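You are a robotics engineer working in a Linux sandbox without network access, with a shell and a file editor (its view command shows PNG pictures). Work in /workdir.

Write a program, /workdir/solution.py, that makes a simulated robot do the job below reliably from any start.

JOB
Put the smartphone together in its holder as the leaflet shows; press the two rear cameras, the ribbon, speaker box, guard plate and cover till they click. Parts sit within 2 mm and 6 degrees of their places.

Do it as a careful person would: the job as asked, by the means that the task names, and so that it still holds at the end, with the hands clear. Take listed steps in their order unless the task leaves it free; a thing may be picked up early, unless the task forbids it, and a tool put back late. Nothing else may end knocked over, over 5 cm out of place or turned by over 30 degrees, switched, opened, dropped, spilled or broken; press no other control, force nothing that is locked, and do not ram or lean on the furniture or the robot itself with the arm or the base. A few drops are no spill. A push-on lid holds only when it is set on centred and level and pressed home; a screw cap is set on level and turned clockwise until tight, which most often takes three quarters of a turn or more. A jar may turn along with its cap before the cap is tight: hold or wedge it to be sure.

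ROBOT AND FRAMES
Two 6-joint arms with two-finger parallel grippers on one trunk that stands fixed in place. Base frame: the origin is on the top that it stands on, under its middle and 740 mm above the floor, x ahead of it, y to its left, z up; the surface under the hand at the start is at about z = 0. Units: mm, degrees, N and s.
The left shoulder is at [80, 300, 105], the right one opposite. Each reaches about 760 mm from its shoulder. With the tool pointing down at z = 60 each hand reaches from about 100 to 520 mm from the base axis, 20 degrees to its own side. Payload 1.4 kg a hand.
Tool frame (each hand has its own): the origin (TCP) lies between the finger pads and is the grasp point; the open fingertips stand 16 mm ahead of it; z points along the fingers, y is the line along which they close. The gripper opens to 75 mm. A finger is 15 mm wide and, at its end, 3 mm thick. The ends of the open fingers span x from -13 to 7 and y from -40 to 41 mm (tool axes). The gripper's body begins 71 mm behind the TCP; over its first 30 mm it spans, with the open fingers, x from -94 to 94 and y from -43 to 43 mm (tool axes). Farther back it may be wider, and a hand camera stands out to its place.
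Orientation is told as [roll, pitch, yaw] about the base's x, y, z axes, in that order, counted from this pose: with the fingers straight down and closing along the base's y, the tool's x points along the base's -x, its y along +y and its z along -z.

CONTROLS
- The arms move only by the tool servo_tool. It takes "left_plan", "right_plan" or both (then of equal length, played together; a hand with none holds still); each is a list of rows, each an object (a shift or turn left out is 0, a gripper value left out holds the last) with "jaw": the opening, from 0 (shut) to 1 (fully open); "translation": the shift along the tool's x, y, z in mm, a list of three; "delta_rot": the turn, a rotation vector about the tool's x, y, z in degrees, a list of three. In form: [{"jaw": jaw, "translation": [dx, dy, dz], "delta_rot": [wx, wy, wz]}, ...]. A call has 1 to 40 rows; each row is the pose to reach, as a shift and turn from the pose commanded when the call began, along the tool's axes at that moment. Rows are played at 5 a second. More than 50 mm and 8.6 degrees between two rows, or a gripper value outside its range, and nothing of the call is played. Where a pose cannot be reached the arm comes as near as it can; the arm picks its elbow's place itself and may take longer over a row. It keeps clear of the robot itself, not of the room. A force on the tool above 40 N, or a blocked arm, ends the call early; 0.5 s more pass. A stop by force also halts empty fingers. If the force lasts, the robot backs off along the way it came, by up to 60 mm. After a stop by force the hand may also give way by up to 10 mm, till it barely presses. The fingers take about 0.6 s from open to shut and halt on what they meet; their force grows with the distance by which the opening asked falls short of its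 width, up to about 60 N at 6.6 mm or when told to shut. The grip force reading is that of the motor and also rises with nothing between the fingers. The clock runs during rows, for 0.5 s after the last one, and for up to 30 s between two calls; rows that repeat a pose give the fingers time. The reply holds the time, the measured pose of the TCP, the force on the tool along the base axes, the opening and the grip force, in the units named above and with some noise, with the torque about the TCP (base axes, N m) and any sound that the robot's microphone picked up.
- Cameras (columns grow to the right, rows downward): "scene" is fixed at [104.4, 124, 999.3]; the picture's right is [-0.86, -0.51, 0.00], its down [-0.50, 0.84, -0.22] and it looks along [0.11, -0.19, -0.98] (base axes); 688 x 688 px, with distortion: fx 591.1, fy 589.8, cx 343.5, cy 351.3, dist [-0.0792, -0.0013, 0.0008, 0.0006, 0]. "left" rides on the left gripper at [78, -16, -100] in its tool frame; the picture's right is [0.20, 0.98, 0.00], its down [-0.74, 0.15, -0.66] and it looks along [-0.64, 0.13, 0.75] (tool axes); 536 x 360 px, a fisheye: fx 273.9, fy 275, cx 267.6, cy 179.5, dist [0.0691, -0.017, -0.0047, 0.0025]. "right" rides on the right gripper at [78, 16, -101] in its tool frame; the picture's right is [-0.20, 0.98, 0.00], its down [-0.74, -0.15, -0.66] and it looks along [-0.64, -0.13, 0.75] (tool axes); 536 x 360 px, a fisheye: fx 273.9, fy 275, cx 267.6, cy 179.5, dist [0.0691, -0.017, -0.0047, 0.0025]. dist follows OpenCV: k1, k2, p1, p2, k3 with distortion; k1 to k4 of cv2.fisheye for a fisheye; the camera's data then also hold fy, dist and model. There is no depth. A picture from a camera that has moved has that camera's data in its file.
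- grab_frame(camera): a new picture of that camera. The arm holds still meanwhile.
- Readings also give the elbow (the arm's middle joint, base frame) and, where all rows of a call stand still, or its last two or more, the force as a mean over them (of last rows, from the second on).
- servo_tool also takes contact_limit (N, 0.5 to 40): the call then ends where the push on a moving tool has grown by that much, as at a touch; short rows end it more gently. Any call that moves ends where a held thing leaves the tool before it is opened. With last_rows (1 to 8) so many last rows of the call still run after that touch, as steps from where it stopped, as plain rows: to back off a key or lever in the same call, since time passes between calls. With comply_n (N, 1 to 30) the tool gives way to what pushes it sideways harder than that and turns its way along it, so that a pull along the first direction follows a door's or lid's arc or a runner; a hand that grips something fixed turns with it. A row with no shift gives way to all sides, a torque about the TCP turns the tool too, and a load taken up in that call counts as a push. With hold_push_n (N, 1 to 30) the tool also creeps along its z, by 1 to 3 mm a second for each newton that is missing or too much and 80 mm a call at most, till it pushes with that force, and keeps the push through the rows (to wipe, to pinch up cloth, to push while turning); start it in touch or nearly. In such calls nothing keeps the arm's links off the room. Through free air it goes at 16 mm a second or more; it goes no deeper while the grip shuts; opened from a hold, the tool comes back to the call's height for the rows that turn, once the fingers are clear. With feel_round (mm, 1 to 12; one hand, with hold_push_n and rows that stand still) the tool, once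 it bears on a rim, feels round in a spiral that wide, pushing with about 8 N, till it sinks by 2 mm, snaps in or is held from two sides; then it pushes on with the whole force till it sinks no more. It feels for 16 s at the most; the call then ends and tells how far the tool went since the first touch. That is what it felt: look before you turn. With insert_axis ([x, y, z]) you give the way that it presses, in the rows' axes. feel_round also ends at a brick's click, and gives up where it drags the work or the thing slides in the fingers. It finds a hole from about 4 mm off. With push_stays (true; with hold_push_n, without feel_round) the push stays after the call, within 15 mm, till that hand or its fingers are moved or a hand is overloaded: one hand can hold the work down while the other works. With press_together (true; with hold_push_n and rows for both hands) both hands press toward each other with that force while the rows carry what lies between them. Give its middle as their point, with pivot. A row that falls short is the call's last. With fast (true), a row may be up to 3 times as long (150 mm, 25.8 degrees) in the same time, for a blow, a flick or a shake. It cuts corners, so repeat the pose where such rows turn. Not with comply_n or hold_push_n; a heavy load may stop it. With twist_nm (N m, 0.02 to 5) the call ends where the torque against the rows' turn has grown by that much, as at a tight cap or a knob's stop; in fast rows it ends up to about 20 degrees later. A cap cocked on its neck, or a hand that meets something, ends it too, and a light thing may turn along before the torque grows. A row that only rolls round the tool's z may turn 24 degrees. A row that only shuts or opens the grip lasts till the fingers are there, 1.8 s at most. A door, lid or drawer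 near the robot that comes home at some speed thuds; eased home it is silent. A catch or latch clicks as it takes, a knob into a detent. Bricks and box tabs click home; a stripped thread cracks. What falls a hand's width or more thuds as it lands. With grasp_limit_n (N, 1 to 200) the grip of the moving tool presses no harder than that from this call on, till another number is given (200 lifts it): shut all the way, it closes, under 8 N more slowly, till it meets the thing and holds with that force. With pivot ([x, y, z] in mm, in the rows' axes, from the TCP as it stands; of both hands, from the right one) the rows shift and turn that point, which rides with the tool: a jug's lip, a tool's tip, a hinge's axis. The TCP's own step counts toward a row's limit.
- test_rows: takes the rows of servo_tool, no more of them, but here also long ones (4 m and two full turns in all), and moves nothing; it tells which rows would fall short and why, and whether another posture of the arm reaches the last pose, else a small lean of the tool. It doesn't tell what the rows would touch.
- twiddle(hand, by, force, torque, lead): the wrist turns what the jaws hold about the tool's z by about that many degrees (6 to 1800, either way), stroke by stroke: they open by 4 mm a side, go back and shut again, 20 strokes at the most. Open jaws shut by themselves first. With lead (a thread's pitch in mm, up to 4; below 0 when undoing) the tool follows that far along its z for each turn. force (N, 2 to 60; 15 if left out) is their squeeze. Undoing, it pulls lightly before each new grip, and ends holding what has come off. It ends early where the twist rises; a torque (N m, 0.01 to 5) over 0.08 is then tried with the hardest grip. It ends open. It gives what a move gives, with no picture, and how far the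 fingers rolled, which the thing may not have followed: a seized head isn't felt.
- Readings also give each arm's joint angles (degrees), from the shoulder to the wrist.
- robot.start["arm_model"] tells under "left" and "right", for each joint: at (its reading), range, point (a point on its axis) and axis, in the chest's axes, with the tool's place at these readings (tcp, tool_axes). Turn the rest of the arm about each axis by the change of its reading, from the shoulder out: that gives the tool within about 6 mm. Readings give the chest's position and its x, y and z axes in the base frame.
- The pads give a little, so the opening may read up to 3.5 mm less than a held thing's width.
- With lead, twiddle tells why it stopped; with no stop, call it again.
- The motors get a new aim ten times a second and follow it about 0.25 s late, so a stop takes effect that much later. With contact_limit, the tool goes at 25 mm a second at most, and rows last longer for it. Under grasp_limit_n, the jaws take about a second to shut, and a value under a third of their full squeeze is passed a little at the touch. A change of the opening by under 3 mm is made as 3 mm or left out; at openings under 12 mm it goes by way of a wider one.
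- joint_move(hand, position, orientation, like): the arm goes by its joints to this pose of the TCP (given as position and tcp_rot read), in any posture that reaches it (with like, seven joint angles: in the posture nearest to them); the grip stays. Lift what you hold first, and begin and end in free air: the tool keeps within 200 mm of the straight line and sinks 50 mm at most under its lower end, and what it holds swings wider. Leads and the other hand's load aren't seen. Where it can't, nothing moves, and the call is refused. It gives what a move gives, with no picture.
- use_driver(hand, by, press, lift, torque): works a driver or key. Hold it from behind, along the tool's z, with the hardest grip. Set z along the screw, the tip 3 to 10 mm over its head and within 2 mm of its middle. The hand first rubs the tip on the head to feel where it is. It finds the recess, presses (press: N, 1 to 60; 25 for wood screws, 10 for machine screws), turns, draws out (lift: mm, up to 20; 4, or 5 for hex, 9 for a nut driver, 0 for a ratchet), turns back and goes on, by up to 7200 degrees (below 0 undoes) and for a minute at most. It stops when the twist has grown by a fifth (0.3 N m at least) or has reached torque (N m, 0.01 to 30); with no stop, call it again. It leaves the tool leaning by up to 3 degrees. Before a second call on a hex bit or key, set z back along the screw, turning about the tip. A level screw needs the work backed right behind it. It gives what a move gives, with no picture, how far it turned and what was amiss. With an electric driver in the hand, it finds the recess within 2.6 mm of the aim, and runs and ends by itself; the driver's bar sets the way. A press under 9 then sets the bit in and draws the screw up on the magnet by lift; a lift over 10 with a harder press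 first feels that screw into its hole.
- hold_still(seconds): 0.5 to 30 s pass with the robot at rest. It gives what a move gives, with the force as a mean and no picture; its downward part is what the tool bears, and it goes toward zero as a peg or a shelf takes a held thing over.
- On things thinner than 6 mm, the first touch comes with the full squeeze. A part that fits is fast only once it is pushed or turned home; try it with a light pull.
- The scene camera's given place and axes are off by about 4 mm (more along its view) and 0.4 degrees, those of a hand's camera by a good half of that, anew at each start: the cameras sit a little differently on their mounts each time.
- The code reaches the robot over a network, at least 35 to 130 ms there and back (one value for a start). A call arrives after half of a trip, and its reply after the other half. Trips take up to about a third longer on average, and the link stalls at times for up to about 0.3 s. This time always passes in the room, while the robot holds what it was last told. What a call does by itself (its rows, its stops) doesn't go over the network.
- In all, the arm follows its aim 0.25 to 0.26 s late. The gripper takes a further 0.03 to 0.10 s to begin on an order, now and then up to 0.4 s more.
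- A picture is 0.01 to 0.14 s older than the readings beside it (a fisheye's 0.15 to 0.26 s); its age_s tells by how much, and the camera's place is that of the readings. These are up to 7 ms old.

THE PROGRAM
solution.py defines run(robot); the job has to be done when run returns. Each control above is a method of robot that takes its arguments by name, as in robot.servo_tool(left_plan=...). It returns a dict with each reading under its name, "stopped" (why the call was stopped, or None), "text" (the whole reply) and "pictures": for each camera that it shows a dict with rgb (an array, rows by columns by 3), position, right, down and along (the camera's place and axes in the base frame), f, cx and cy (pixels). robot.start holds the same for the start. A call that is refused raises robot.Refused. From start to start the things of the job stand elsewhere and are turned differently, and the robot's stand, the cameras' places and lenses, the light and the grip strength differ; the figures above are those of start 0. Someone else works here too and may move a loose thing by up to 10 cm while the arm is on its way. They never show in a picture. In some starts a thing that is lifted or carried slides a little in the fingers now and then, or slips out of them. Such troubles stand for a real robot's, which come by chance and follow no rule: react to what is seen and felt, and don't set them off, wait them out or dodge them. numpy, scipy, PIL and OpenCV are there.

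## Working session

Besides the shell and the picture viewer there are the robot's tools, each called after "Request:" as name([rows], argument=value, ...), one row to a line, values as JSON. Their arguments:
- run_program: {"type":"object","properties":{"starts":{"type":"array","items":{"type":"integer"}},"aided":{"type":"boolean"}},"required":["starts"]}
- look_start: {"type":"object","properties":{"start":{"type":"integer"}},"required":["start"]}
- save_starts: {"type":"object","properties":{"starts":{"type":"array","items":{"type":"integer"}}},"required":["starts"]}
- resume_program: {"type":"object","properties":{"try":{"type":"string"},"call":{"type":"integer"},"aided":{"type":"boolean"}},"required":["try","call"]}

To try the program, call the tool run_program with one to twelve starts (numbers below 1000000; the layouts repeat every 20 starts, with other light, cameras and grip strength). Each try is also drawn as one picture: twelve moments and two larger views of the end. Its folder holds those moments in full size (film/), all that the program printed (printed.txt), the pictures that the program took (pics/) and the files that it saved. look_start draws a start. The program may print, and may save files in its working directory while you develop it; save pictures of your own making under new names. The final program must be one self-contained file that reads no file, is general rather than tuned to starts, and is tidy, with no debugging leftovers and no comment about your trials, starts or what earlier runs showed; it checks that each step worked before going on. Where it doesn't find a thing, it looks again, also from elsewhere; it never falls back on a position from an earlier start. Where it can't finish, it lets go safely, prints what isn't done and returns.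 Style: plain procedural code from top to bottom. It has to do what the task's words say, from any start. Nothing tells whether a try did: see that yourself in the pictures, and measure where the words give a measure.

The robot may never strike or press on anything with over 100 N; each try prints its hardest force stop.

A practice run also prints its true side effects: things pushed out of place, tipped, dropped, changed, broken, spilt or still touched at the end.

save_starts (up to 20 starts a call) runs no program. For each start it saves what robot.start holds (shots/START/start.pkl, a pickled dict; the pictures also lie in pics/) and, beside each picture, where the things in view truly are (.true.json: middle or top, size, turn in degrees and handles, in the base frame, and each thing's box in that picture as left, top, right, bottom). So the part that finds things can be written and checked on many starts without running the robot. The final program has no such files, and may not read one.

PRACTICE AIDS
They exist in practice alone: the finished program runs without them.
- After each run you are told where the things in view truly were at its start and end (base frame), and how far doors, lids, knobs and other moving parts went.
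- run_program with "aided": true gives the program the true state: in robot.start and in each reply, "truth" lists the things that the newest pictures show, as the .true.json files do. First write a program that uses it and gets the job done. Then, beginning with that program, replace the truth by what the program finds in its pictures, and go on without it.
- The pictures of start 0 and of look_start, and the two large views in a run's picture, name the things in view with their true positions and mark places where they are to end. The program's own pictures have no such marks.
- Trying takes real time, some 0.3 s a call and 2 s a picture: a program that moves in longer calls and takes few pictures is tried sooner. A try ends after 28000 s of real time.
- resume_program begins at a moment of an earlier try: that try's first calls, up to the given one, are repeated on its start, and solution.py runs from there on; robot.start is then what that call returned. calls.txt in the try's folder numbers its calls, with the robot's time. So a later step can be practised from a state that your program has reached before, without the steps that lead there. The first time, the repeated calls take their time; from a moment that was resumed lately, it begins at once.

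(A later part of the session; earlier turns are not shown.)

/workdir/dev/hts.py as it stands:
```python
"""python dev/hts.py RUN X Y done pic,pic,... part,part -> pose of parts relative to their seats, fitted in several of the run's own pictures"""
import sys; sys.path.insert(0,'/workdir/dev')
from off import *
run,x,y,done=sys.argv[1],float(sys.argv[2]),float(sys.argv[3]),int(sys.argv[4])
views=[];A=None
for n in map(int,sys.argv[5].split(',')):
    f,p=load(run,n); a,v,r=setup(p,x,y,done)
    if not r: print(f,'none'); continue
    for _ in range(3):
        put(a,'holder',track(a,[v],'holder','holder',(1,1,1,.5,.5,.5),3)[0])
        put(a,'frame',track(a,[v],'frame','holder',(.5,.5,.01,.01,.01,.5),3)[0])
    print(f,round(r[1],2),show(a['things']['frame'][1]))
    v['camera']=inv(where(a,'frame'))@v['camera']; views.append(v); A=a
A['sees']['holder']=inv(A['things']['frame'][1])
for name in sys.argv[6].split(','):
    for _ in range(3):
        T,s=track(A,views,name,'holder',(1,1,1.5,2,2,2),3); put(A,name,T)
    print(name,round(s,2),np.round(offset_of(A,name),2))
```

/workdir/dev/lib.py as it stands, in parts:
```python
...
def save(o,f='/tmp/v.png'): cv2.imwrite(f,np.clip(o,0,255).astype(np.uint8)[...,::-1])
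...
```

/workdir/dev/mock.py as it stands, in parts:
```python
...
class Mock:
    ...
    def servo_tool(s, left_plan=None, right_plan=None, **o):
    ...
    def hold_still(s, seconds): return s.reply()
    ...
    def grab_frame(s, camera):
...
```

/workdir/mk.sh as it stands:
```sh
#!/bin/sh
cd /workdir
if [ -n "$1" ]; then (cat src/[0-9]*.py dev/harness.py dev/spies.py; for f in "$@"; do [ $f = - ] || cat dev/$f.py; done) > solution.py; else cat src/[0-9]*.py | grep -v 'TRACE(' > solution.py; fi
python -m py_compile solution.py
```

View /tmp/a.png

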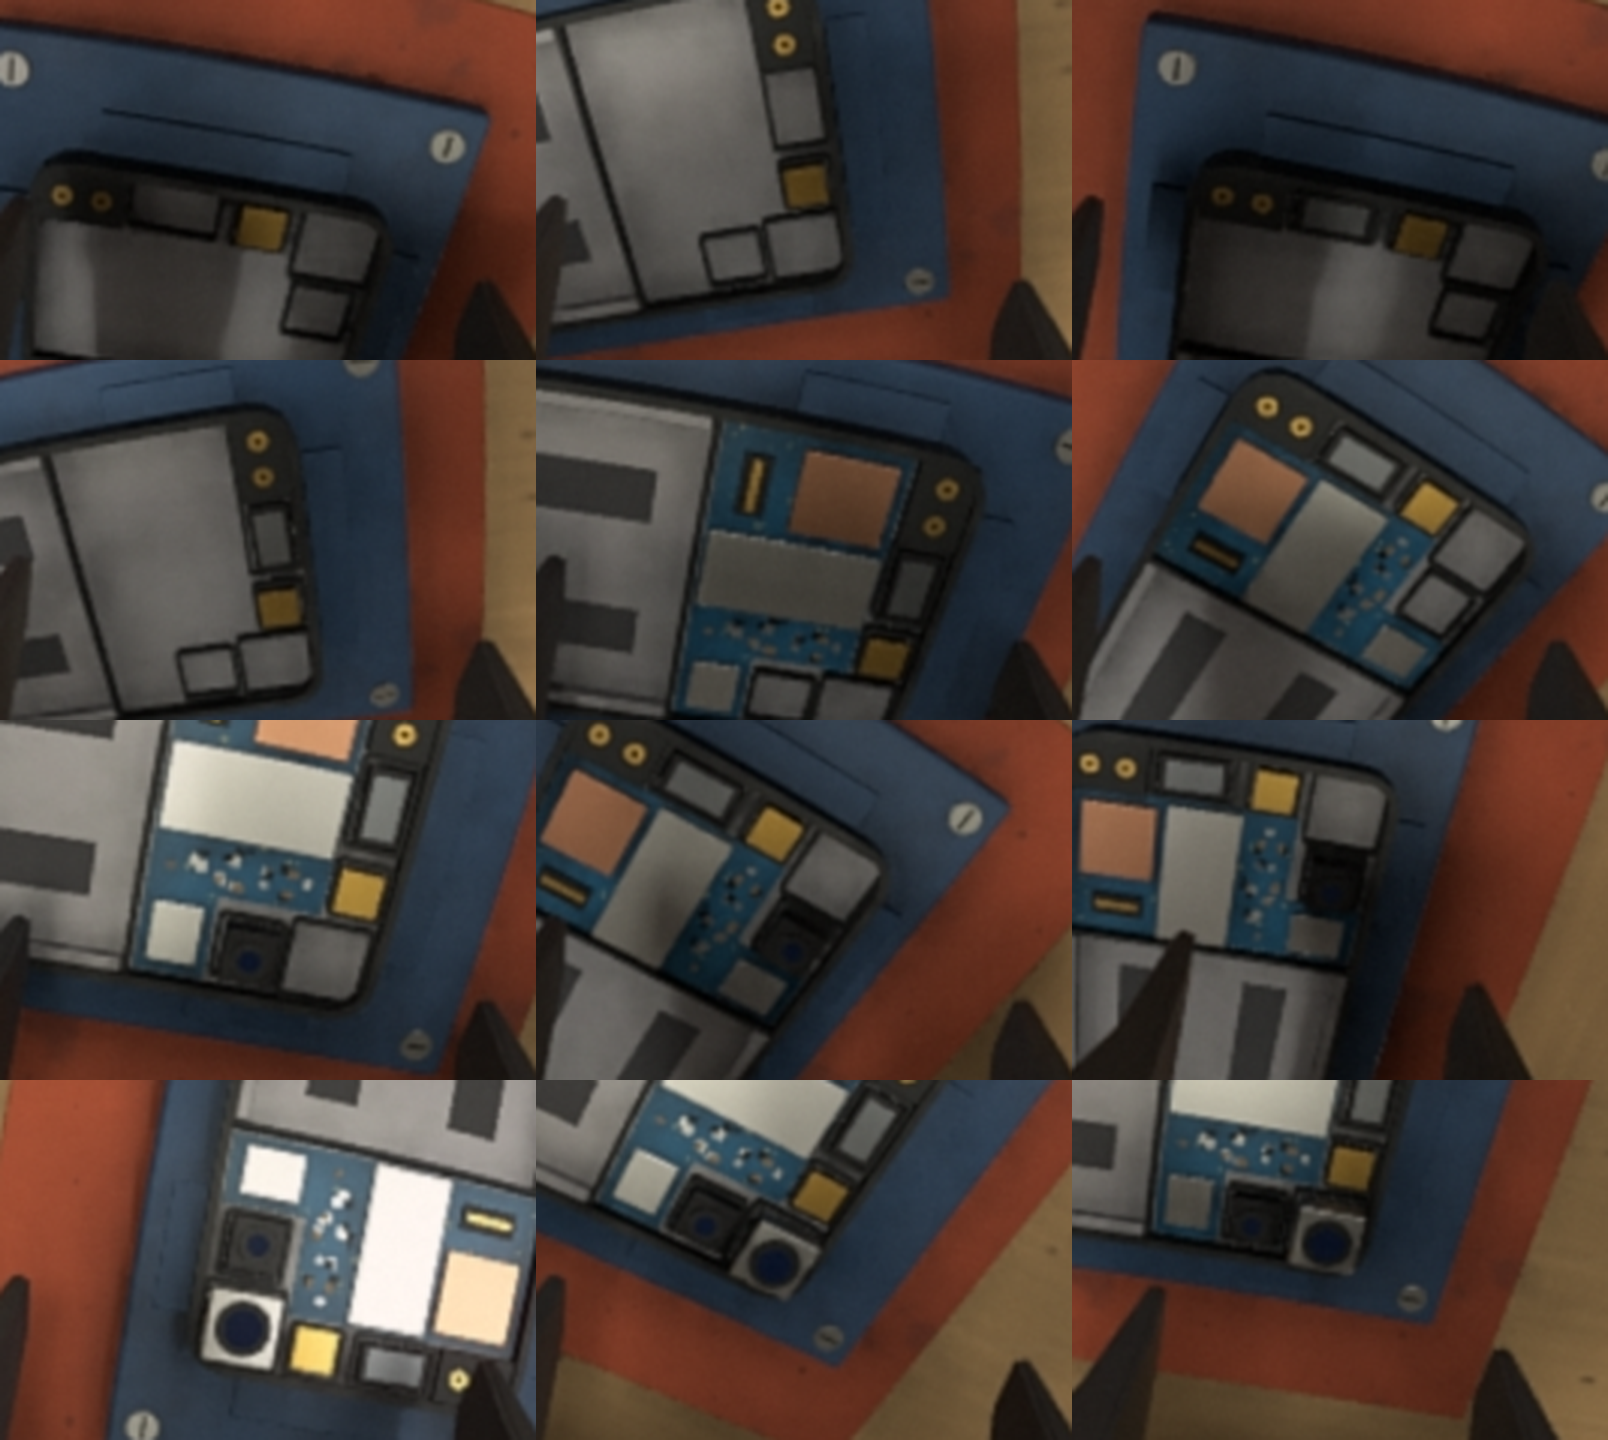

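```bash
cd /workdir && cat src/40_arms.py src/70_placing.py; cat runs/038_start718/solution.py; cat runs/038_start718/printed.txt | head -30; tail -5 runs/038_start718/calls.txt; tail -9 runs/039_start718/calls.txt
```

```text
# ---------------------------------------------------------------- arms

DOWN = np.diag([-1.0, 1.0, -1.0, 1.0])
FULL_GAP = 75.0
STIFFNESS = np.array([1.4, 1.4, 1.4, 0.17, 0.17, 0.17])  # N m per degree


def tool_pose(reply, side):
    T = pose(reply[side + '_position'])
    T[:3, :3] = Rotation.from_euler('xyz', reply[side + '_tcp_rot'], degrees=True).as_matrix()
    return T @ DOWN


def make_arm(robot, side, things):
    spec, chest = robot.start['arm_model'][side], np.array(robot.start['chest position'])
    joints = [k for k, axis in enumerate(spec['axis']) if any(axis)]
    axes, tool = np.array(spec['axis'])[joints], pose(chest + spec['tcp'])
    tool[:3, :3] = Rotation.from_matrix(np.array(spec['tool_axes']).T).as_matrix()
    arm = {'robot': robot, 'side': side, 'things': things, 'sees': {}, 'clicks': 0, 'parked': False, 'tool': tool,
           'chance': np.random.default_rng(0),
           'axes': axes / np.linalg.norm(axes, axis=1, keepdims=True), 'points': np.array(spec['point'])[joints] + chest,
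           'zero': np.array(spec['at'])[joints], 'limits': np.array(spec['range'])[joints]}
    arm['joints'] = arm['zero']
    note(arm, robot.start)
    arm['aim'], arm['trail'] = arm['joints'], {-1: np.zeros(6), 1: np.zeros(6)}
    arm['mount'] = inv(arm['pose']) @ camera_pose(robot.start['pictures'][side])
    return arm


def forward(arm, q):
    """The tool's pose at the joint angles q, and the fingertips' shift and turn per degree of each joint."""
    T, axes, points = np.eye(4), [], []
    for axis, point, angle in zip(arm['axes'], arm['points'], q - arm['zero']):
        axes.append(T[:3, :3] @ axis)
        points.append(apply(T, point))
        step = pose(turn=axis * angle)
        step[:3, 3] = point - step[:3, :3] @ point
        T = T @ step
    T = T @ arm['tool']
    return T, np.c_[np.radians(np.cross(axes, apply(T, (0, 0, TIP)) - points)), axes].T


def inverse(arm, goal, q=None):
    """Joint angles that put the tool at `goal`, or None."""
    if q is None:
        away = goal[:2, 3] - arm['points'][0, :2]
        heading, sense = np.degrees(np.arctan2(away[1], away[0])), arm['axes'][0, 2]
        q = np.array([heading * sense, 35, 90, 55, 90, wrap(heading - yaw_of(goal @ DOWN)) * sense])
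    tip = pose((0, 0, TIP))
    for _ in range(25):
        T, J = forward(arm, q)
        miss = gap_to(goal @ tip, T @ tip)
        if abs(miss).max() < 0.002:
            return np.r_[q[:5], wrap(q[5])]
        step = np.linalg.solve(J.T @ J + 1e-4 * np.eye(6), J.T @ miss)
        q = q + step * min(1, 20 / abs(step).max())
    return None


def friction(arm, q):
    """Degrees by which each joint trails its aim; at the shoulder this grows with the reach."""
    return np.array([0.37, -0.195 * forward(arm, q)[1][2, 1], 0.88, 0.58, 0.68, 0.6])


def from_foot(arm, T):
    """Level distance of a pose from the axis on which the arm stands."""
    return np.linalg.norm(T[:2, 3] - arm['points'][0, :2])


def leeway(arm, q):
    """Degrees, or steps of 3 mm, that the joints keep from their limits and the hand from the arm's own foot."""
    if q is None:
        return -np.inf
    return min((q - arm['limits'][:, 0]).min(), (arm['limits'][:, 1] - q).min(), 2 * (146 - q[2]),
               (from_foot(arm, forward(arm, q)[0] @ arm['mount']) - 82) / 3)


def clicked(reply):
    return 'snap' in reply['text'] or 'click' in reply['text']


def note(arm, reply):
    side = arm['side']
    arm['pose'], arm['gap'], arm['squeeze'] = tool_pose(reply, side), reply[side + '_finger_gap'], reply[side + '_finger_force']
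    arm['clicks'] += clicked(reply)
    q = inverse(arm, arm['pose'], arm['joints'])
    arm['joints'] = np.delete(reply[side + '_joint angles'], 2) if q is None else q


def order(arm, control, **arguments):
    """Use one of the robot's controls and take note of its readings."""
    try:
        reply = getattr(arm['robot'], control)(**arguments)
    except arm['robot'].Refused as refusal:
        raise Mishap(refusal)
    note(arm, reply)
    return reply


def gripping(arm, width):
    return width - 2.4 < arm['gap'] < width + 1 and arm['squeeze'] > 3


def play(arm, aims, gap=None, **options):
    """Send the arm through a list of joint aims, a row each.

    Raises Gone if the held part slips out, and Mishap if the move is cut short in any other way."""
    path = [arm['aim']]
    for q in np.clip(aims, *(arm['limits'] + (0.3, -0.3)).T):
        way = gap_to(forward(arm, q)[0], forward(arm, path[-1])[0])
        count = 1 + int(max(np.linalg.norm(way[:3]) / 46, np.linalg.norm(way[3:]) / 8.2))
        path += list(np.linspace(path[-1], q, count + 1)[1:])
    for first in range(1, len(path), 40):
        start, rows = forward(arm, arm['aim'])[0], []
        for q in path[first:first + 40]:
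            step = inv(start) @ forward(arm, q)[0]
            rows.append({'translation': step[:3, 3].tolist(), 'delta_rot': turn_of(step).tolist()})
            if gap is not None:
                rows[-1]['jaw'] = float(np.clip(gap / FULL_GAP, 0, 1))
        reply = order(arm, 'servo_tool', **{arm['side'] + '_plan': rows}, **options)
        trouble = reply['stopped'] or 'out of reach' in reply['text'] and 'out of reach'
        arm['aim'], arm['parked'] = arm['joints'] if trouble else q, False
        if held_by(arm) and gap is None and not gripping(arm, arm['grip']['width']):
            raise Gone(held_by(arm))
        if trouble:
            raise Mishap(trouble)


def reset_aim(arm, q):
    """Tell the arm its pose outright, so that the rows that follow start from a known aim."""
    T = forward(arm, q)[0]
    angles = Rotation.from_matrix((T @ DOWN)[:3, :3]).as_euler('xyz', degrees=True)
    order(arm, 'joint_move', hand=arm['side'], position=T[:3, 3].tolist(), orientation=angles.tolist(), like=np.insert(q, 2, 0).tolist())
    arm['aim'] = q


def steps(arm, start, end, stride):
    """Joint angles from `start` to `end`, with the tool's height changing evenly and no step too long."""
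    heights = [forward(arm, q)[0][2, 3] for q in (start, end)]
    count = 1
    while True:
        path, poses = [], [forward(arm, start)[0]]
        for t in np.arange(1, count + 1) / count:
            q = start + (end - start) * t
            T = forward(arm, q)[0]
            T[2, 3] = np.interp(t, (0, 1), heights)
            level = inverse(arm, T, q)
            path.append(level if leeway(arm, level) > 1 else q)
            poses.append(forward(arm, path[-1])[0])
        gaps = np.array([gap_to(a, b) for a, b in zip(poses, poses[1:])])
        excess = max(np.linalg.norm(gaps[:, :3], axis=1).max() / stride, np.linalg.norm(gaps[:, 3:], axis=1).max() / 7.5)
        if excess <= 1:
            return path
        count = max(count + 1, int(np.ceil(count * excess)))


def glide(arm, stops, stride=36.0):
    """Aims that take the arm from where it stands through the stops, each joint led by as much as it trails."""
    aims, lead = [], np.zeros(6)
    here = stuck = arm['joints']
    for stop in stops:
        for q in steps(arm, here, stop, stride):
            moving = abs(q - stuck) > 0.1
            before, lead = lead, np.where(moving, np.sign(q - stuck) * friction(arm, q), lead)
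            aims += [here + lead] * int(abs(lead - before)[1:4].max() > 0.5) + [q + lead]
            here, stuck = q, np.where(moving, q, stuck)
    return aims


# ---------------------------------------------------------------- fine positioning


def miss_of(arm, base, target):
    """Shift and turn from the fingertips to where they are when the tool is at `target`, a pose on thing `base`."""
    tip = pose((0, 0, TIP))
    return gap_to(where(arm, base) @ target @ tip, arm['pose'] @ tip)


def stray(miss, size, unit=1.0):
    """How far a shift and turn (x, y, degrees) take the corners of a rectangle with half sides `size`, counted in
    a unit that may differ between x and y."""
    return ((abs(miss[..., :2]) + np.radians(abs(miss[..., 2:])) * np.array(size)[::-1]) / unit).max(-1)


def trim(arm, base, target, within, size, tries=7):
    """Step the wrist's joints, while friction holds the others, until the tips are over `target`. True if they are."""
    rest, axes = arm['joints'].copy(), flat(0, 0, 0, yaw_of(where(arm, base)))[:3, :3].T
    lead = np.sign(run_up(arm, rest)) * friction(arm, rest)
    J = axes @ forward(arm, rest)[1][[0, 1, 5], 3:]
    scatter, kicks = arm['chance'].normal(size=(200, 3)) * 0.11, np.zeros(6)
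    for attempt in range(tries + 1):
        miss = axes @ miss_of(arm, base, target)[[0, 1, 5]]
        if stray(miss, size, within) < 1:
            return True
        if attempt == tries or np.linalg.norm(miss[:2]) > 3:
            return False
        options, weights = [], np.r_[np.min(within) / within * np.ones(2), np.radians(max(size) + 3)]
        for joints in ([0], [1], [2], [0, 1], [0, 2], [1, 2], [0, 1, 2]):
            turn = np.linalg.lstsq(J[:, joints] * weights[:, None], miss * weights, rcond=None)[0]
            left = stray(miss - (turn + scatter[:, joints]) @ J[:, joints].T, size, within)
            options.append((np.mean(left < 1) - 0.03 * left.mean() - abs(turn).max() / 20, np.array(joints) + 3, turn))
        _, joints, turn = max(options, key=lambda option: option[0])
        rest[joints] += turn / np.clip(kicks[joints], 1, 3)
        kicks[joints] += 1
        push = lead * np.isin(range(6), joints)
        play(arm, [rest - arm['chance'].uniform(1.8, 2.8, 6) * push] * 2 + [rest + push] * 3)
        observe(arm, base, 2)


def hover(arm, base, target, gap=None):
    """Travel to well over `target`, a pose on `base`, and look from there."""
    goal = where(arm, base) @ target
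    travel(arm, raised(goal, max(38, CRUISE - goal[2, 3])), gap)
    observe(arm, base, 12)


def approach(arm, base, target, gap=None):
    """Come to 12 mm over `target`, a pose on `base`, looking on the way, and return the picture from there."""
    way = gap_to(where(arm, base) @ target, arm['pose'])
    if np.linalg.norm(way[:2]) > 15 or np.linalg.norm(way[3:]) > 10:
        hover(arm, base, target, gap)
    settle(arm, where(arm, base) @ raised(target, 12), gap)
    return observe(arm, base, 5)


def bring(arm, base, target, within, size, band):
    """Bring the tool to `target`, a pose on `base`, to `within` mm sideways and `band` mm in height."""
    for attempt in range(10):
        settle(arm, where(arm, base) @ target, None, 0.35)
        observe(arm, base, 3)
        miss, slack = miss_of(arm, base, target), 1 + attempt / 10
        if (abs(miss[2]) < band * slack and np.linalg.norm(miss[:2]) < 2 and trim(arm, base, target, within * slack, size)
                and abs(miss_of(arm, base, target)[2]) < band * slack + 0.3):
            return
    raise Mishap('the hand did not come to its place')


def touch_down(arm, base, target, within):
    """Set the fingertips lightly on a surface, at which the tool has the pose `target` on `base`."""
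    for _ in range(4):
        settle(arm, where(arm, base) @ raised(target, -0.3), None, 0)
        observe(arm, base, 3)
        miss = miss_of(arm, base, target)
        if np.linalg.norm(miss[:2]) < within and miss[2] > -2:
            return


def run(robot):
    for t in robot.grab_frame(camera='left')['truth']:
        if any(k in t['name'] for k in ('selfie', 'ear', 'coin', 'frame')): print(t)
{'name': 'ear speaker', 'centre': [286.0, 125.0, 13.0], 'size': [8.0, 14.0, 3.0], 'yaw': -89.0, 'tilt': 0, 'foot_top_z': [11.0, 14.0]}
{'name': 'selfie camera', 'centre': [302.0, 124.0, 13.0], 'size': [8.0, 8.0, 3.0], 'yaw': -90.0, 'tilt': 0, 'foot_top_z': [11.0, 14.0]}
{'name': 'coin motor', 'centre': [317.0, 2.0, 13.0], 'size': [10.0, 10.0, 3.0], 'yaw': -82.0, 'tilt': 0, 'foot_top_z': [11.0, 14.0]}
{'name': 'rear cover', 'centre': [146.0, 89.0, 4.0], 'size': [147.0, 69.0, 9.0], 'yaw': 130.0, 'tilt': 0, 'foot_top_z': [0.0, 9.0]}
{'name': 'smartphone frame', 'centre': [293.0, 60.0, 12.0], 'size': [144.0, 66.0, 6.0], 'yaw': -90.0, 'tilt': 0, 'foot_top_z': [9.0, 15.0]}
115 179.5 s servo_tool
116 179.6 s grab_frame
117 183.4 s servo_tool
118 183.5 s grab_frame
119 183.5 s grab_frame
417 619.5 s servo_tool
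418 621.2 s servo_tool
419 623.4 s servo_tool
420 623.4 s grab_frame
421 627.0 s servo_tool
422 630.5 s servo_tool
423 634.1 s servo_tool
424 636.0 s servo_tool
425 636.1 s grab_frame
```

```bash
cd /workdir && cat > solution.py <<'E'
import numpy as np
def run(robot):
    def tell(tag):
        r = robot.grab_frame(camera='left')
        print(tag, [(t['centre'], t['tilt'], t['foot_top_z']) for t in r['truth'] if 'guard' in t['name'] or 'frame' in t['name']])
    def heard(r):
        print('   ', r['left_position'], r['left_contact_force'], r['left_finger_gap'], r['left_finger_force'], [l for l in r['text'].split('\n') if 'heard' in l or 'stop' in l or 'snap' in l or 'click' in l])
        return r
    r = heard(robot.hold_still(seconds=0.5))
    home = np.array(r['left_position'])
    tell('start')
    for i, (dx, dy) in enumerate([(0, 0)] * 2 + [(d, e) for e in (0, -3) for d in (-2, -1.5, -1, -0.5, 0, 0.5, 1, 1.5, 2)]):
        if i:
            for _ in range(2):
                R = __import__('scipy.spatial.transform', fromlist=['Rotation']).Rotation.from_euler('xyz', r['left_tcp_rot'], degrees=True).as_matrix() @ np.diag([-1., 1, -1])
                way = R.T @ (home + (dx, dy, 7) - np.array(r['left_position']))
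                r = robot.servo_tool(left_plan=[{'translation': (way * k / 3).tolist()} for k in (1, 2, 3, 3)])
        r = heard(robot.servo_tool(left_plan=[{'translation': [0, 0, 0]}] * 14, hold_push_n=15))
        tell('  pressed')
        r = heard(robot.servo_tool(left_plan=[{'translation': [0, 0, -9 * k]} for k in range(1, 7)]))
        tell(f'{i} {dx} {dy}')
E
```

```text
(no output)
```

Request:
resume_program(try="037_start718", call=415, aided=true)

```text
start 718: the program ran to its end; ended at 774 s after 120 calls; force stops 0; side effects: none; picture: runs/041_start718/film.png
truly, at the start (base frame, mm): ear speaker middle [230.0, 349.0, 13.0], turned -79.0 degrees; selfie camera middle [241.0, 295.0, 13.0], turned -79.0 degrees; coin motor middle [324.0, -226.0, 13.0], turned -82.0 degrees; motherboard middle [317.0, 353.0, 12.0], turned -79.0 degrees; socket board middle [226.0, -145.0, 13.0], turned -82.0 degrees; pouch battery middle [312.0, -143.0, 13.0], turned -82.0 degrees; finger reader middle [251.0, 241.0, 12.0], turned -79.0 degrees; large camera middle [169.0, 322.0, 15.0], turned -79.0 degrees; link ribbon middle [163.0, -196.0, 10.0], turned -82.0 degrees; speaker box middle [238.0, -224.0, 12.0], turned -82.0 degrees; guard plate middle [329.0, 273.0, 12.0], turned -79.0 degrees; rear cover middle [146.0, 89.0, 4.0], turned 130.0 degrees; small parts rest middle [255.0, 298.0, 6.0], turned -79.0 degrees; large parts rest middle [247.0, -184.0, 6.0], turned -82.0 degrees; green slim plug middle [395.0, 506.0, 4.0], turned -90.0 degrees; smartphone frame middle [293.0, 60.0, 12.0], turned -90.0 degrees
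truly, at the end (base frame, mm): motherboard middle [294.0, 103.0, 13.0], turned -90.0 degrees; pouch battery middle [293.0, 51.0, 13.0], turned -90.0 degrees; finger reader middle [251.0, 241.0, 12.0], turned -79.0 degrees; large camera middle [317.0, 123.0, 15.0], turned -90.0 degrees; small camera middle [317.0, 108.0, 15.0], turned -90.0 degrees; link ribbon middle [273.0, 52.0, 15.0], turned -89.0 degrees; speaker box middle [238.0, -224.0, 12.0], turned -82.0 degrees; guard plate middle [285.0, 114.0, 16.0], turned -90.0 degrees; rear cover middle [146.0, 89.0, 4.0], turned 130.0 degrees; smartphone frame middle [293.0, 60.0, 12.0], turned -90.0 degrees; small parts rest middle [255.0, 298.0, 6.0], turned -79.0 degrees; large parts rest middle [247.0, -184.0, 6.0], turned -82.0 degrees; smartphone leaflet middle [571.0, -8.0, 133.0], turned -89.0 degrees; green slim plug middle [395.0, 506.0, 4.0], turned -90.0 degrees; green dock lead middle [290.0, 525.0, 2.0]
4.0, 17.0]), ([293.0, 60.0, 12.0], 0, [9.0, 15.0])]
    [279.2, 99.4, 53.3] [1.0, 0.6, -4.1] 0.0 0.0 []
11 -2 -3 [([285.0, 114.0, 16.0], 0, [15.0, 17.0]), ([293.0, 60.0, 12.0], 0, [9.0, 15.0])]
    [284.6, 94.0, 33.2] [0.0, -2.3, 16.2] 0.0 0.2 []
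  pressed [([285.0, 114.0, 16.0], 0, [14.0, 17.0]), ([293.0, 60.0, 12.0], 0, [9.0, 15.0])]
    [281.2, 96.8, 52.8] [0.4, -1.2, -3.8] 0.0 0.1 []
12 -1.5 -3 [([285.0, 114.0, 16.0], 0, [15.0, 17.0]), ([293.0, 60.0, 12.0], 0, [9.0, 15.0])]
    [282.2, 96.7, 33.3] [1.1, -3.1, 18.0] 0.0 0.1 []
  pressed [([285.0, 114.0, 16.0], 0, [14.0, 17.0]), ([293.0, 60.0, 12.0], 0, [9.0, 15.0])]
    [280.0, 99.0, 53.2] [0.0, -0.4, -2.8] 0.0 0.0 []
13 -1 -3 [([285.0, 114.0, 16.0], 0, [15.0, 17.0]), ([293.0, 60.0, 12.0], 0, [9.0, 15.0])]
    [284.1, 94.8, 33.3] [0.9, -3.5, 17.5] 0.0 0.5 []
  pressed [([285.0, 114.0, 16.0], 0, [14.0, 17.0]), ([293.0, 60.0, 12.0], 0, [9.0, 15.0])]
    [280.8, 98.7, 51.7] [-0.5, 0.0, -3.6] 0.0 0.1 []
14 -0.5 -3 [([285.0, 114.0, 16.0], 0, [15.0, 17.0]), ([293.0, 60.0, 12.0], 0, [9.0, 15.0])]
    [287.4, 92.6, 33.2] [0.1, -4.2, 17.5] 0.0 0.6 []
  pressed [([285.0, 114.0, 16.0], 0, [14.0, 17.0]), ([293.0, 60.0, 12.0], 0, [9.0, 15.0])]
    [285.2, 96.1, 52.9] [-1.6, -0.7, -3.3] 0.0 0.0 []
15 0 -3 [([285.0, 114.0, 16.0], 0, [15.0, 17.0]), ([293.0, 60.0, 12.0], 0, [9.0, 15.0])]
    [284.0, 97.0, 33.4] [-0.2, -4.1, 16.3] 0.0 0.1 []
  pressed [([285.0, 114.0, 16.0], 0, [14.0, 17.0]), ([293.0, 60.0, 12.0], 0, [9.0, 15.0])]
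    [281.0, 100.5, 54.3] [0.1, 0.1, -3.4] 0.0 0.1 []
16 0.5 -3 [([285.0, 114.0, 16.0], 0, [15.0, 17.0]), ([293.0, 60.0, 12.0], 0, [9.0, 15.0])]
    [287.6, 92.8, 33.3] [-0.2, -4.5, 16.6] 0.0 0.0 []
  pressed [([285.0, 114.0, 16.0], 0, [14.0, 17.0]), ([293.0, 60.0, 12.0], 0, [9.0, 15.0])]
    [284.9, 97.2, 51.9] [-0.7, -0.1, -4.5] 0.0 0.1 []
17 1 -3 [([285.0, 114.0, 16.0], 0, [15.0, 17.0]), ([293.0, 60.0, 12.0], 0, [9.0, 15.0])]
    [284.9, 96.1, 33.1] [-0.6, -3.4, 17.1] 0.0 0.1 []
  pressed [([285.0, 114.0, 16.0], 0, [14.0, 17.0]), ([293.0, 60.0, 12.0], 0, [9.0, 15.0])]
    [282.6, 99.8, 52.9] [-0.9, -0.1, -3.9] 0.0 0.1 []
18 1.5 -3 [([285.0, 114.0, 16.0], 0, [15.0, 17.0]), ([293.0, 60.0, 12.0], 0, [9.0, 15.0])]
    [288.3, 92.7, 33.3] [0.1, -3.6, 17.2] 0.0 0.1 []
  pressed [([285.0, 114.0, 16.0], 0, [14.0, 17.0]), ([293.0, 60.0, 12.0], 0, [9.0, 15.0])]
    [285.5, 96.5, 52.2] [-0.6, -0.6, -2.9] 0.0 0.1 []
19 2 -3 [([285.0, 114.0, 16.0], 0, [15.0, 17.0]), ([293.0, 60.0, 12.0], 0, [9.0, 15.0])]
```

```bash
cd /workdir && ./mk.sh; head -48 runs/041_start718/printed.txt; grep -c snap runs/041_start718/printed.txt
```

```text
    [283.2, 100.5, 36.4] [-3.8, 5.3, -0.8] 0.0 0.1 []
start [([285.0, 114.0, 17.0], 0, [16.0, 18.0]), ([293.0, 60.0, 12.0], 0, [9.0, 15.0])]
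    [284.3, 100.5, 32.6] [-1.7, -0.2, 17.4] 0.2 1.4 ['heard: snap']
  pressed [([285.0, 114.0, 16.0], 1, [14.0, 17.0]), ([293.0, 60.0, 12.0], 0, [9.0, 15.0])]
    [283.7, 101.8, 52.2] [0.1, 0.9, -3.6] 0.0 0.0 []
0 0 0 [([285.0, 114.0, 16.0], 0, [15.0, 17.0]), ([293.0, 60.0, 12.0], 0, [9.0, 15.0])]
    [285.8, 98.5, 33.2] [0.8, -1.3, 16.9] 0.0 0.7 []
  pressed [([285.0, 114.0, 16.0], 0, [14.0, 17.0]), ([293.0, 60.0, 12.0], 0, [9.0, 15.0])]
    [281.8, 102.4, 52.3] [0.5, -0.4, -3.7] 0.0 0.2 []
1 0 0 [([285.0, 114.0, 16.0], 0, [15.0, 17.0]), ([293.0, 60.0, 12.0], 0, [9.0, 15.0])]
    [283.7, 98.8, 33.3] [1.2, -3.0, 17.0] 0.0 0.5 []
  pressed [([285.0, 114.0, 16.0], 0, [14.0, 17.0]), ([293.0, 60.0, 12.0], 0, [9.0, 15.0])]
    [280.5, 102.0, 52.8] [0.2, 0.4, -3.6] 0.0 0.1 []
2 -2 0 [([285.0, 114.0, 16.0], 0, [15.0, 17.0]), ([293.0, 60.0, 12.0], 0, [9.0, 15.0])]
    [283.1, 98.5, 33.1] [1.1, -2.1, 16.3] 0.0 1.7 []
  pressed [([285.0, 114.0, 16.0], 0, [14.0, 17.0]), ([293.0, 60.0, 12.0], 0, [9.0, 15.0])]
    [279.4, 102.3, 52.4] [-0.2, -0.5, -3.3] 0.0 0.1 []
3 -1.5 0 [([285.0, 114.0, 16.0], 0, [15.0, 17.0]), ([293.0, 60.0, 12.0], 0, [9.0, 15.0])]
    [284.4, 97.0, 33.4] [0.8, -2.1, 17.2] 0.0 0.1 []
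  pressed [([285.0, 114.0, 16.0], 0, [14.0, 17.0]), ([293.0, 60.0, 12.0], 0, [9.0, 15.0])]
    [281.7, 100.4, 51.4] [0.3, -0.5, -3.3] 0.0 0.0 []
4 -1 0 [([285.0, 114.0, 16.0], 0, [15.0, 17.0]), ([293.0, 60.0, 12.0], 0, [9.0, 15.0])]
    [285.0, 96.5, 33.3] [-1.0, -2.6, 17.1] 0.0 0.0 []
  pressed [([285.0, 114.0, 16.0], 0, [14.0, 17.0]), ([293.0, 60.0, 12.0], 0, [9.0, 15.0])]
    [281.6, 101.4, 52.3] [-1.1, -1.0, -3.0] 0.0 0.1 []
5 -0.5 0 [([285.0, 114.0, 16.0], 0, [15.0, 17.0]), ([293.0, 60.0, 12.0], 0, [9.0, 15.0])]
    [286.2, 95.5, 33.5] [0.4, -3.0, 17.0] 0.0 0.0 []
  pressed [([285.0, 114.0, 16.0], 0, [14.0, 17.0]), ([293.0, 60.0, 12.0], 0, [9.0, 15.0])]
    [283.1, 99.9, 52.4] [-0.2, -0.6, -2.9] 0.0 0.1 []
6 0 0 [([285.0, 114.0, 16.0], 0, [15.0, 17.0]), ([293.0, 60.0, 12.0], 0, [9.0, 15.0])]
    [283.5, 100.0, 33.0] [0.2, -2.8, 17.4] 0.0 1.2 []
  pressed [([285.0, 114.0, 16.0], 0, [14.0, 17.0]), ([293.0, 60.0, 12.0], 0, [9.0, 15.0])]
    [280.9, 103.8, 54.1] [-0.6, -1.7, -3.4] 0.0 0.0 []
7 0.5 0 [([285.0, 114.0, 16.0], 0, [15.0, 17.0]), ([293.0, 60.0, 12.0], 0, [9.0, 15.0])]
    [288.7, 94.5, 33.2] [0.1, -3.1, 18.2] 0.0 0.0 []
  pressed [([285.0, 114.0, 16.0], 0, [14.0, 17.0]), ([293.0, 60.0, 12.0], 0, [9.0, 15.0])]
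    [285.7, 97.6, 52.1] [0.1, -0.7, -3.7] 0.0 0.0 []
8 1 0 [([285.0, 114.0, 16.0], 0, [15.0, 17.0]), ([293.0, 60.0, 12.0], 0, [9.0, 15.0])]
    [283.9, 100.9, 33.2] [-0.6, -3.6, 16.7] 0.0 0.1 []
  pressed [([285.0, 114.0, 16.0], 0, [14.0, 17.0]), ([293.0, 60.0, 12.0], 0, [9.0, 15.0])]
    [282.1, 103.7, 52.4] [-1.5, -0.3, -3.4] 0.0 0.0 []
9 1.5 0 [([285.0, 114.0, 16.0], 0, [15.0, 17.0]), ([293.0, 60.0, 12.0], 0, [9.0, 15.0])]
    [290.3, 94.0, 33.2] [1.4, -3.4, 16.3] 0.0 0.0 []
  pressed [([285.0, 114.0, 16.0], 0, [14.0, 17.0]), ([293.0, 60.0, 12.0], 0, [9.0, 15.0])]
    [286.2, 98.8, 52.4] [-0.4, 0.2, -2.5] 0.0 0.1 []
10 2 0 [([285.0, 114.0, 16.0], 0, [15.0, 17.0]), ([293.0, 60.0, 12.0], 0, [9.0, 15.0])]
    [282.4, 97.5, 33.2] [1.0, -2.3, 17.8] 0.0 0.4 []
  pressed [([285.0, 114.0, 16.0], 0, [14.0, 17.0]), ([293.0, 60.0, 12.0], 0, [9.0, 15.0])]
1
```

```bash
cd /workdir && python dev/off.py 037_start718 293 59 453:10 455:10 458:10 479:10 495:11 518:11 529:12 531:12 558:12 579:13 581:13 583:13; echo; python dev/off.py 037_start701 293 -24 462:12 464:12 468:12; P="guard plate,large camera,link ribbon,motherboard";  python dev/hts.py 037_start701 293 -24 12 462,464,468 "$P" | tail -4; python dev/hts.py 037_start718 293 59 12 529,531,558 "$P" | tail -4
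```

```text
453_left 0.69 0.85 0.69 [ 0.33  0.15  0.49 -0.09  0.16  0.  ]
455_left 0.71 0.75 0.72 [ 0.29  0.25  0.37 -0.23  0.21  0.14]
458_left 0.70 0.75 0.74 [ 0.05  0.16  0.61 -0.36  0.35  0.05]
479_right 0.51 0.72 0.47 [ 0.37  0.1   0.58 -1.52  0.24  0.2 ]
495_right 0.56 0.75 0.53 [ 0.57  0.55  0.54  0.17 -0.83  0.23]
518_left 0.54 0.63 0.52 [-0.01  0.28  0.56 -0.43  0.33  0.27]
529_left 0.68 0.77 0.69 [-0.16  0.12  0.69 -0.34  0.43  0.17]
531_left 0.77 0.88 0.75 [ 0.21 -0.01  0.47 -0.31  0.32  0.06]
558_left 0.69 0.83 0.67 [0.31 0.32 0.39 0.19 0.34 0.16]
579_left 0.75 0.81 0.75 [ 0.43  0.35  0.64 -0.3  -0.27  0.08]
581_left 0.70 0.78 0.81 [ 0.26  0.72  0.88  0.62 -1.11 -0.15]
583_left 0.70 0.90 0.71 [ 0.27  0.75  0.94  0.76 -0.99 -0.16]

462_left 0.76 0.82 0.74 [ 0.3  -0.09  0.09  0.25  0.2  -0.02]
464_left 0.71 0.73 0.71 [ 0.05 -0.22  0.14 -0.    0.19 -0.17]
468_right 0.72 0.87 0.70 [ 0.17  0.11 -0.11  0.42 -0.01 -0.16]
guard plate 0.77 [ 0.05 -0.05 -0.11 -0.18  0.88  0.42]
large camera 0.77 [-0.2   0.19 -0.02  1.61  0.81 -0.46]
link ribbon 0.64 [-0.02 -0.04  0.06 -0.66  0.19 -0.04]
motherboard 0.9 [ 0.04  0.55  0.29 -0.41  0.07 -0.63]
guard plate 0.78 [-0.07 -0.17  0.61  0.16  0.76  0.38]
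large camera 0.95 [ 0.23  0.38 -0.51  2.57 -2.14  0.02]
link ribbon 0.7 [-0.14 -0.09 -0.06 -0.81 -0.06 -0.35]
motherboard 0.9 [0.5  0.41 0.25 0.2  2.26 0.37]
```

```bash
cd /workdir && python dev/off.py 037_start718 293 59 195:5 197:5 257:6 259:6 299:7 302:7 340:8 342:8 353:8 401:9 403:9 405:9 407:9 426:9 429:9 431:9 435:9 439:9 443:9 447:9 449:9
```

```text
195_left 0.80 0.83 0.81 [ 0.36  0.05  0.01  0.17 -0.13 -0.18]
197_left 0.75 0.73 0.76 [ 0.25  0.03  0.13  0.33  0.08 -0.07]
257_left 0.78 0.91 0.76 [ 0.14  0.27  0.05 -0.05  0.   -0.02]
259_left 0.65 0.76 0.64 [ 0.11  0.3   0.12  0.3   0.09 -0.  ]
299_left 0.70 0.70 0.70 [-0.04  0.33  0.78  0.51 -0.6   0.16]
302_left 0.74 0.95 0.70 [-0.04  0.22  0.05  0.38  0.12 -0.02]
340_right 0.66 0.75 0.65 [ 0.08  0.03  0.24 -0.03  0.27  0.35]
342_right 0.70 0.76 0.68 [-0.04  0.38 -0.23  0.42  0.14  0.06]
353_right 0.64 0.83 0.61 [-0.3   0.49 -0.56  0.35  0.13  0.16]
401_right 0.70 0.84 0.67 [-0.83 -0.03 -0.36  0.35 -0.18 -0.19]
403_right 0.62 0.79 0.59 [-0.5  -0.36  0.14 -0.22 -0.28  0.07]
405_right 0.62 0.81 0.61 [-0.57 -0.44  0.07 -0.24 -0.06 -0.07]
407_right 0.60 0.71 0.60 [-0.84 -0.41 -0.26 -0.46  0.02 -0.06]
426_left 0.54 0.77 0.49 [-0.18 -0.17 -0.1   0.17  0.04 -0.07]
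429_left 0.54 0.76 0.48 [-0.18 -0.05 -0.13  0.34  0.07 -0.09]
431_left 0.52 0.74 0.46 [-0.33 -0.17  0.02  0.19  0.16 -0.01]
435_left 0.54 0.75 0.52 [0.18 0.28 0.22 0.03 0.26 0.05]
439_left 0.51 0.75 0.47 [ 0.29  0.04  0.36 -0.09  0.11 -0.03]
443_left 0.50 0.74 0.47 [ 0.34  0.13  0.4  -0.08  0.14  0.05]
447_left 0.52 0.76 0.51 [ 0.3   0.24  0.31 -0.02  0.01  0.02]
449_left 0.50 0.76 0.48 [ 0.35  0.19  0.38 -0.05  0.11  0.06]
```

```bash
cd /workdir && python - <<'E'
from PIL import Image
W=Image.new('RGB',(1600,1080))
for i,(r,n,b) in enumerate([('718','259_left',(170,30,400,185)),('718','455_left',(170,30,400,185)),('718','529_left',(170,30,400,185)),('718','531_left',(170,20,400,175)),('701','462_left',(150,30,380,185)),('701','464_left',(170,30,400,185))]):
    W.paste(Image.open(f'runs/037_start{r}/pics/{n}.png').crop(b).resize((800,540),Image.LANCZOS).point(lambda v:255*(v/255)**0.7),(800*(i%2),360*(i//2)))
W=Image.new('RGB',(1600,1620))
for i,(r,n,b) in enumerate([('718','259_left',(170,30,400,185)),('718','455_left',(170,30,400,185)),('718','529_left',(170,30,400,185)),('718','531_left',(170,20,400,175)),('701','462_left',(150,30,380,185)),('701','464_left',(170,30,400,185))]):
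    W.paste(Image.open(f'runs/037_start{r}/pics/{n}.png').crop(b).resize((800,540),Image.LANCZOS).point(lambda v:255*(v/255)**0.7),(800*(i%2),540*(i//2)))
W.save('/tmp/a.png')
E
```

```text
(no output)
```

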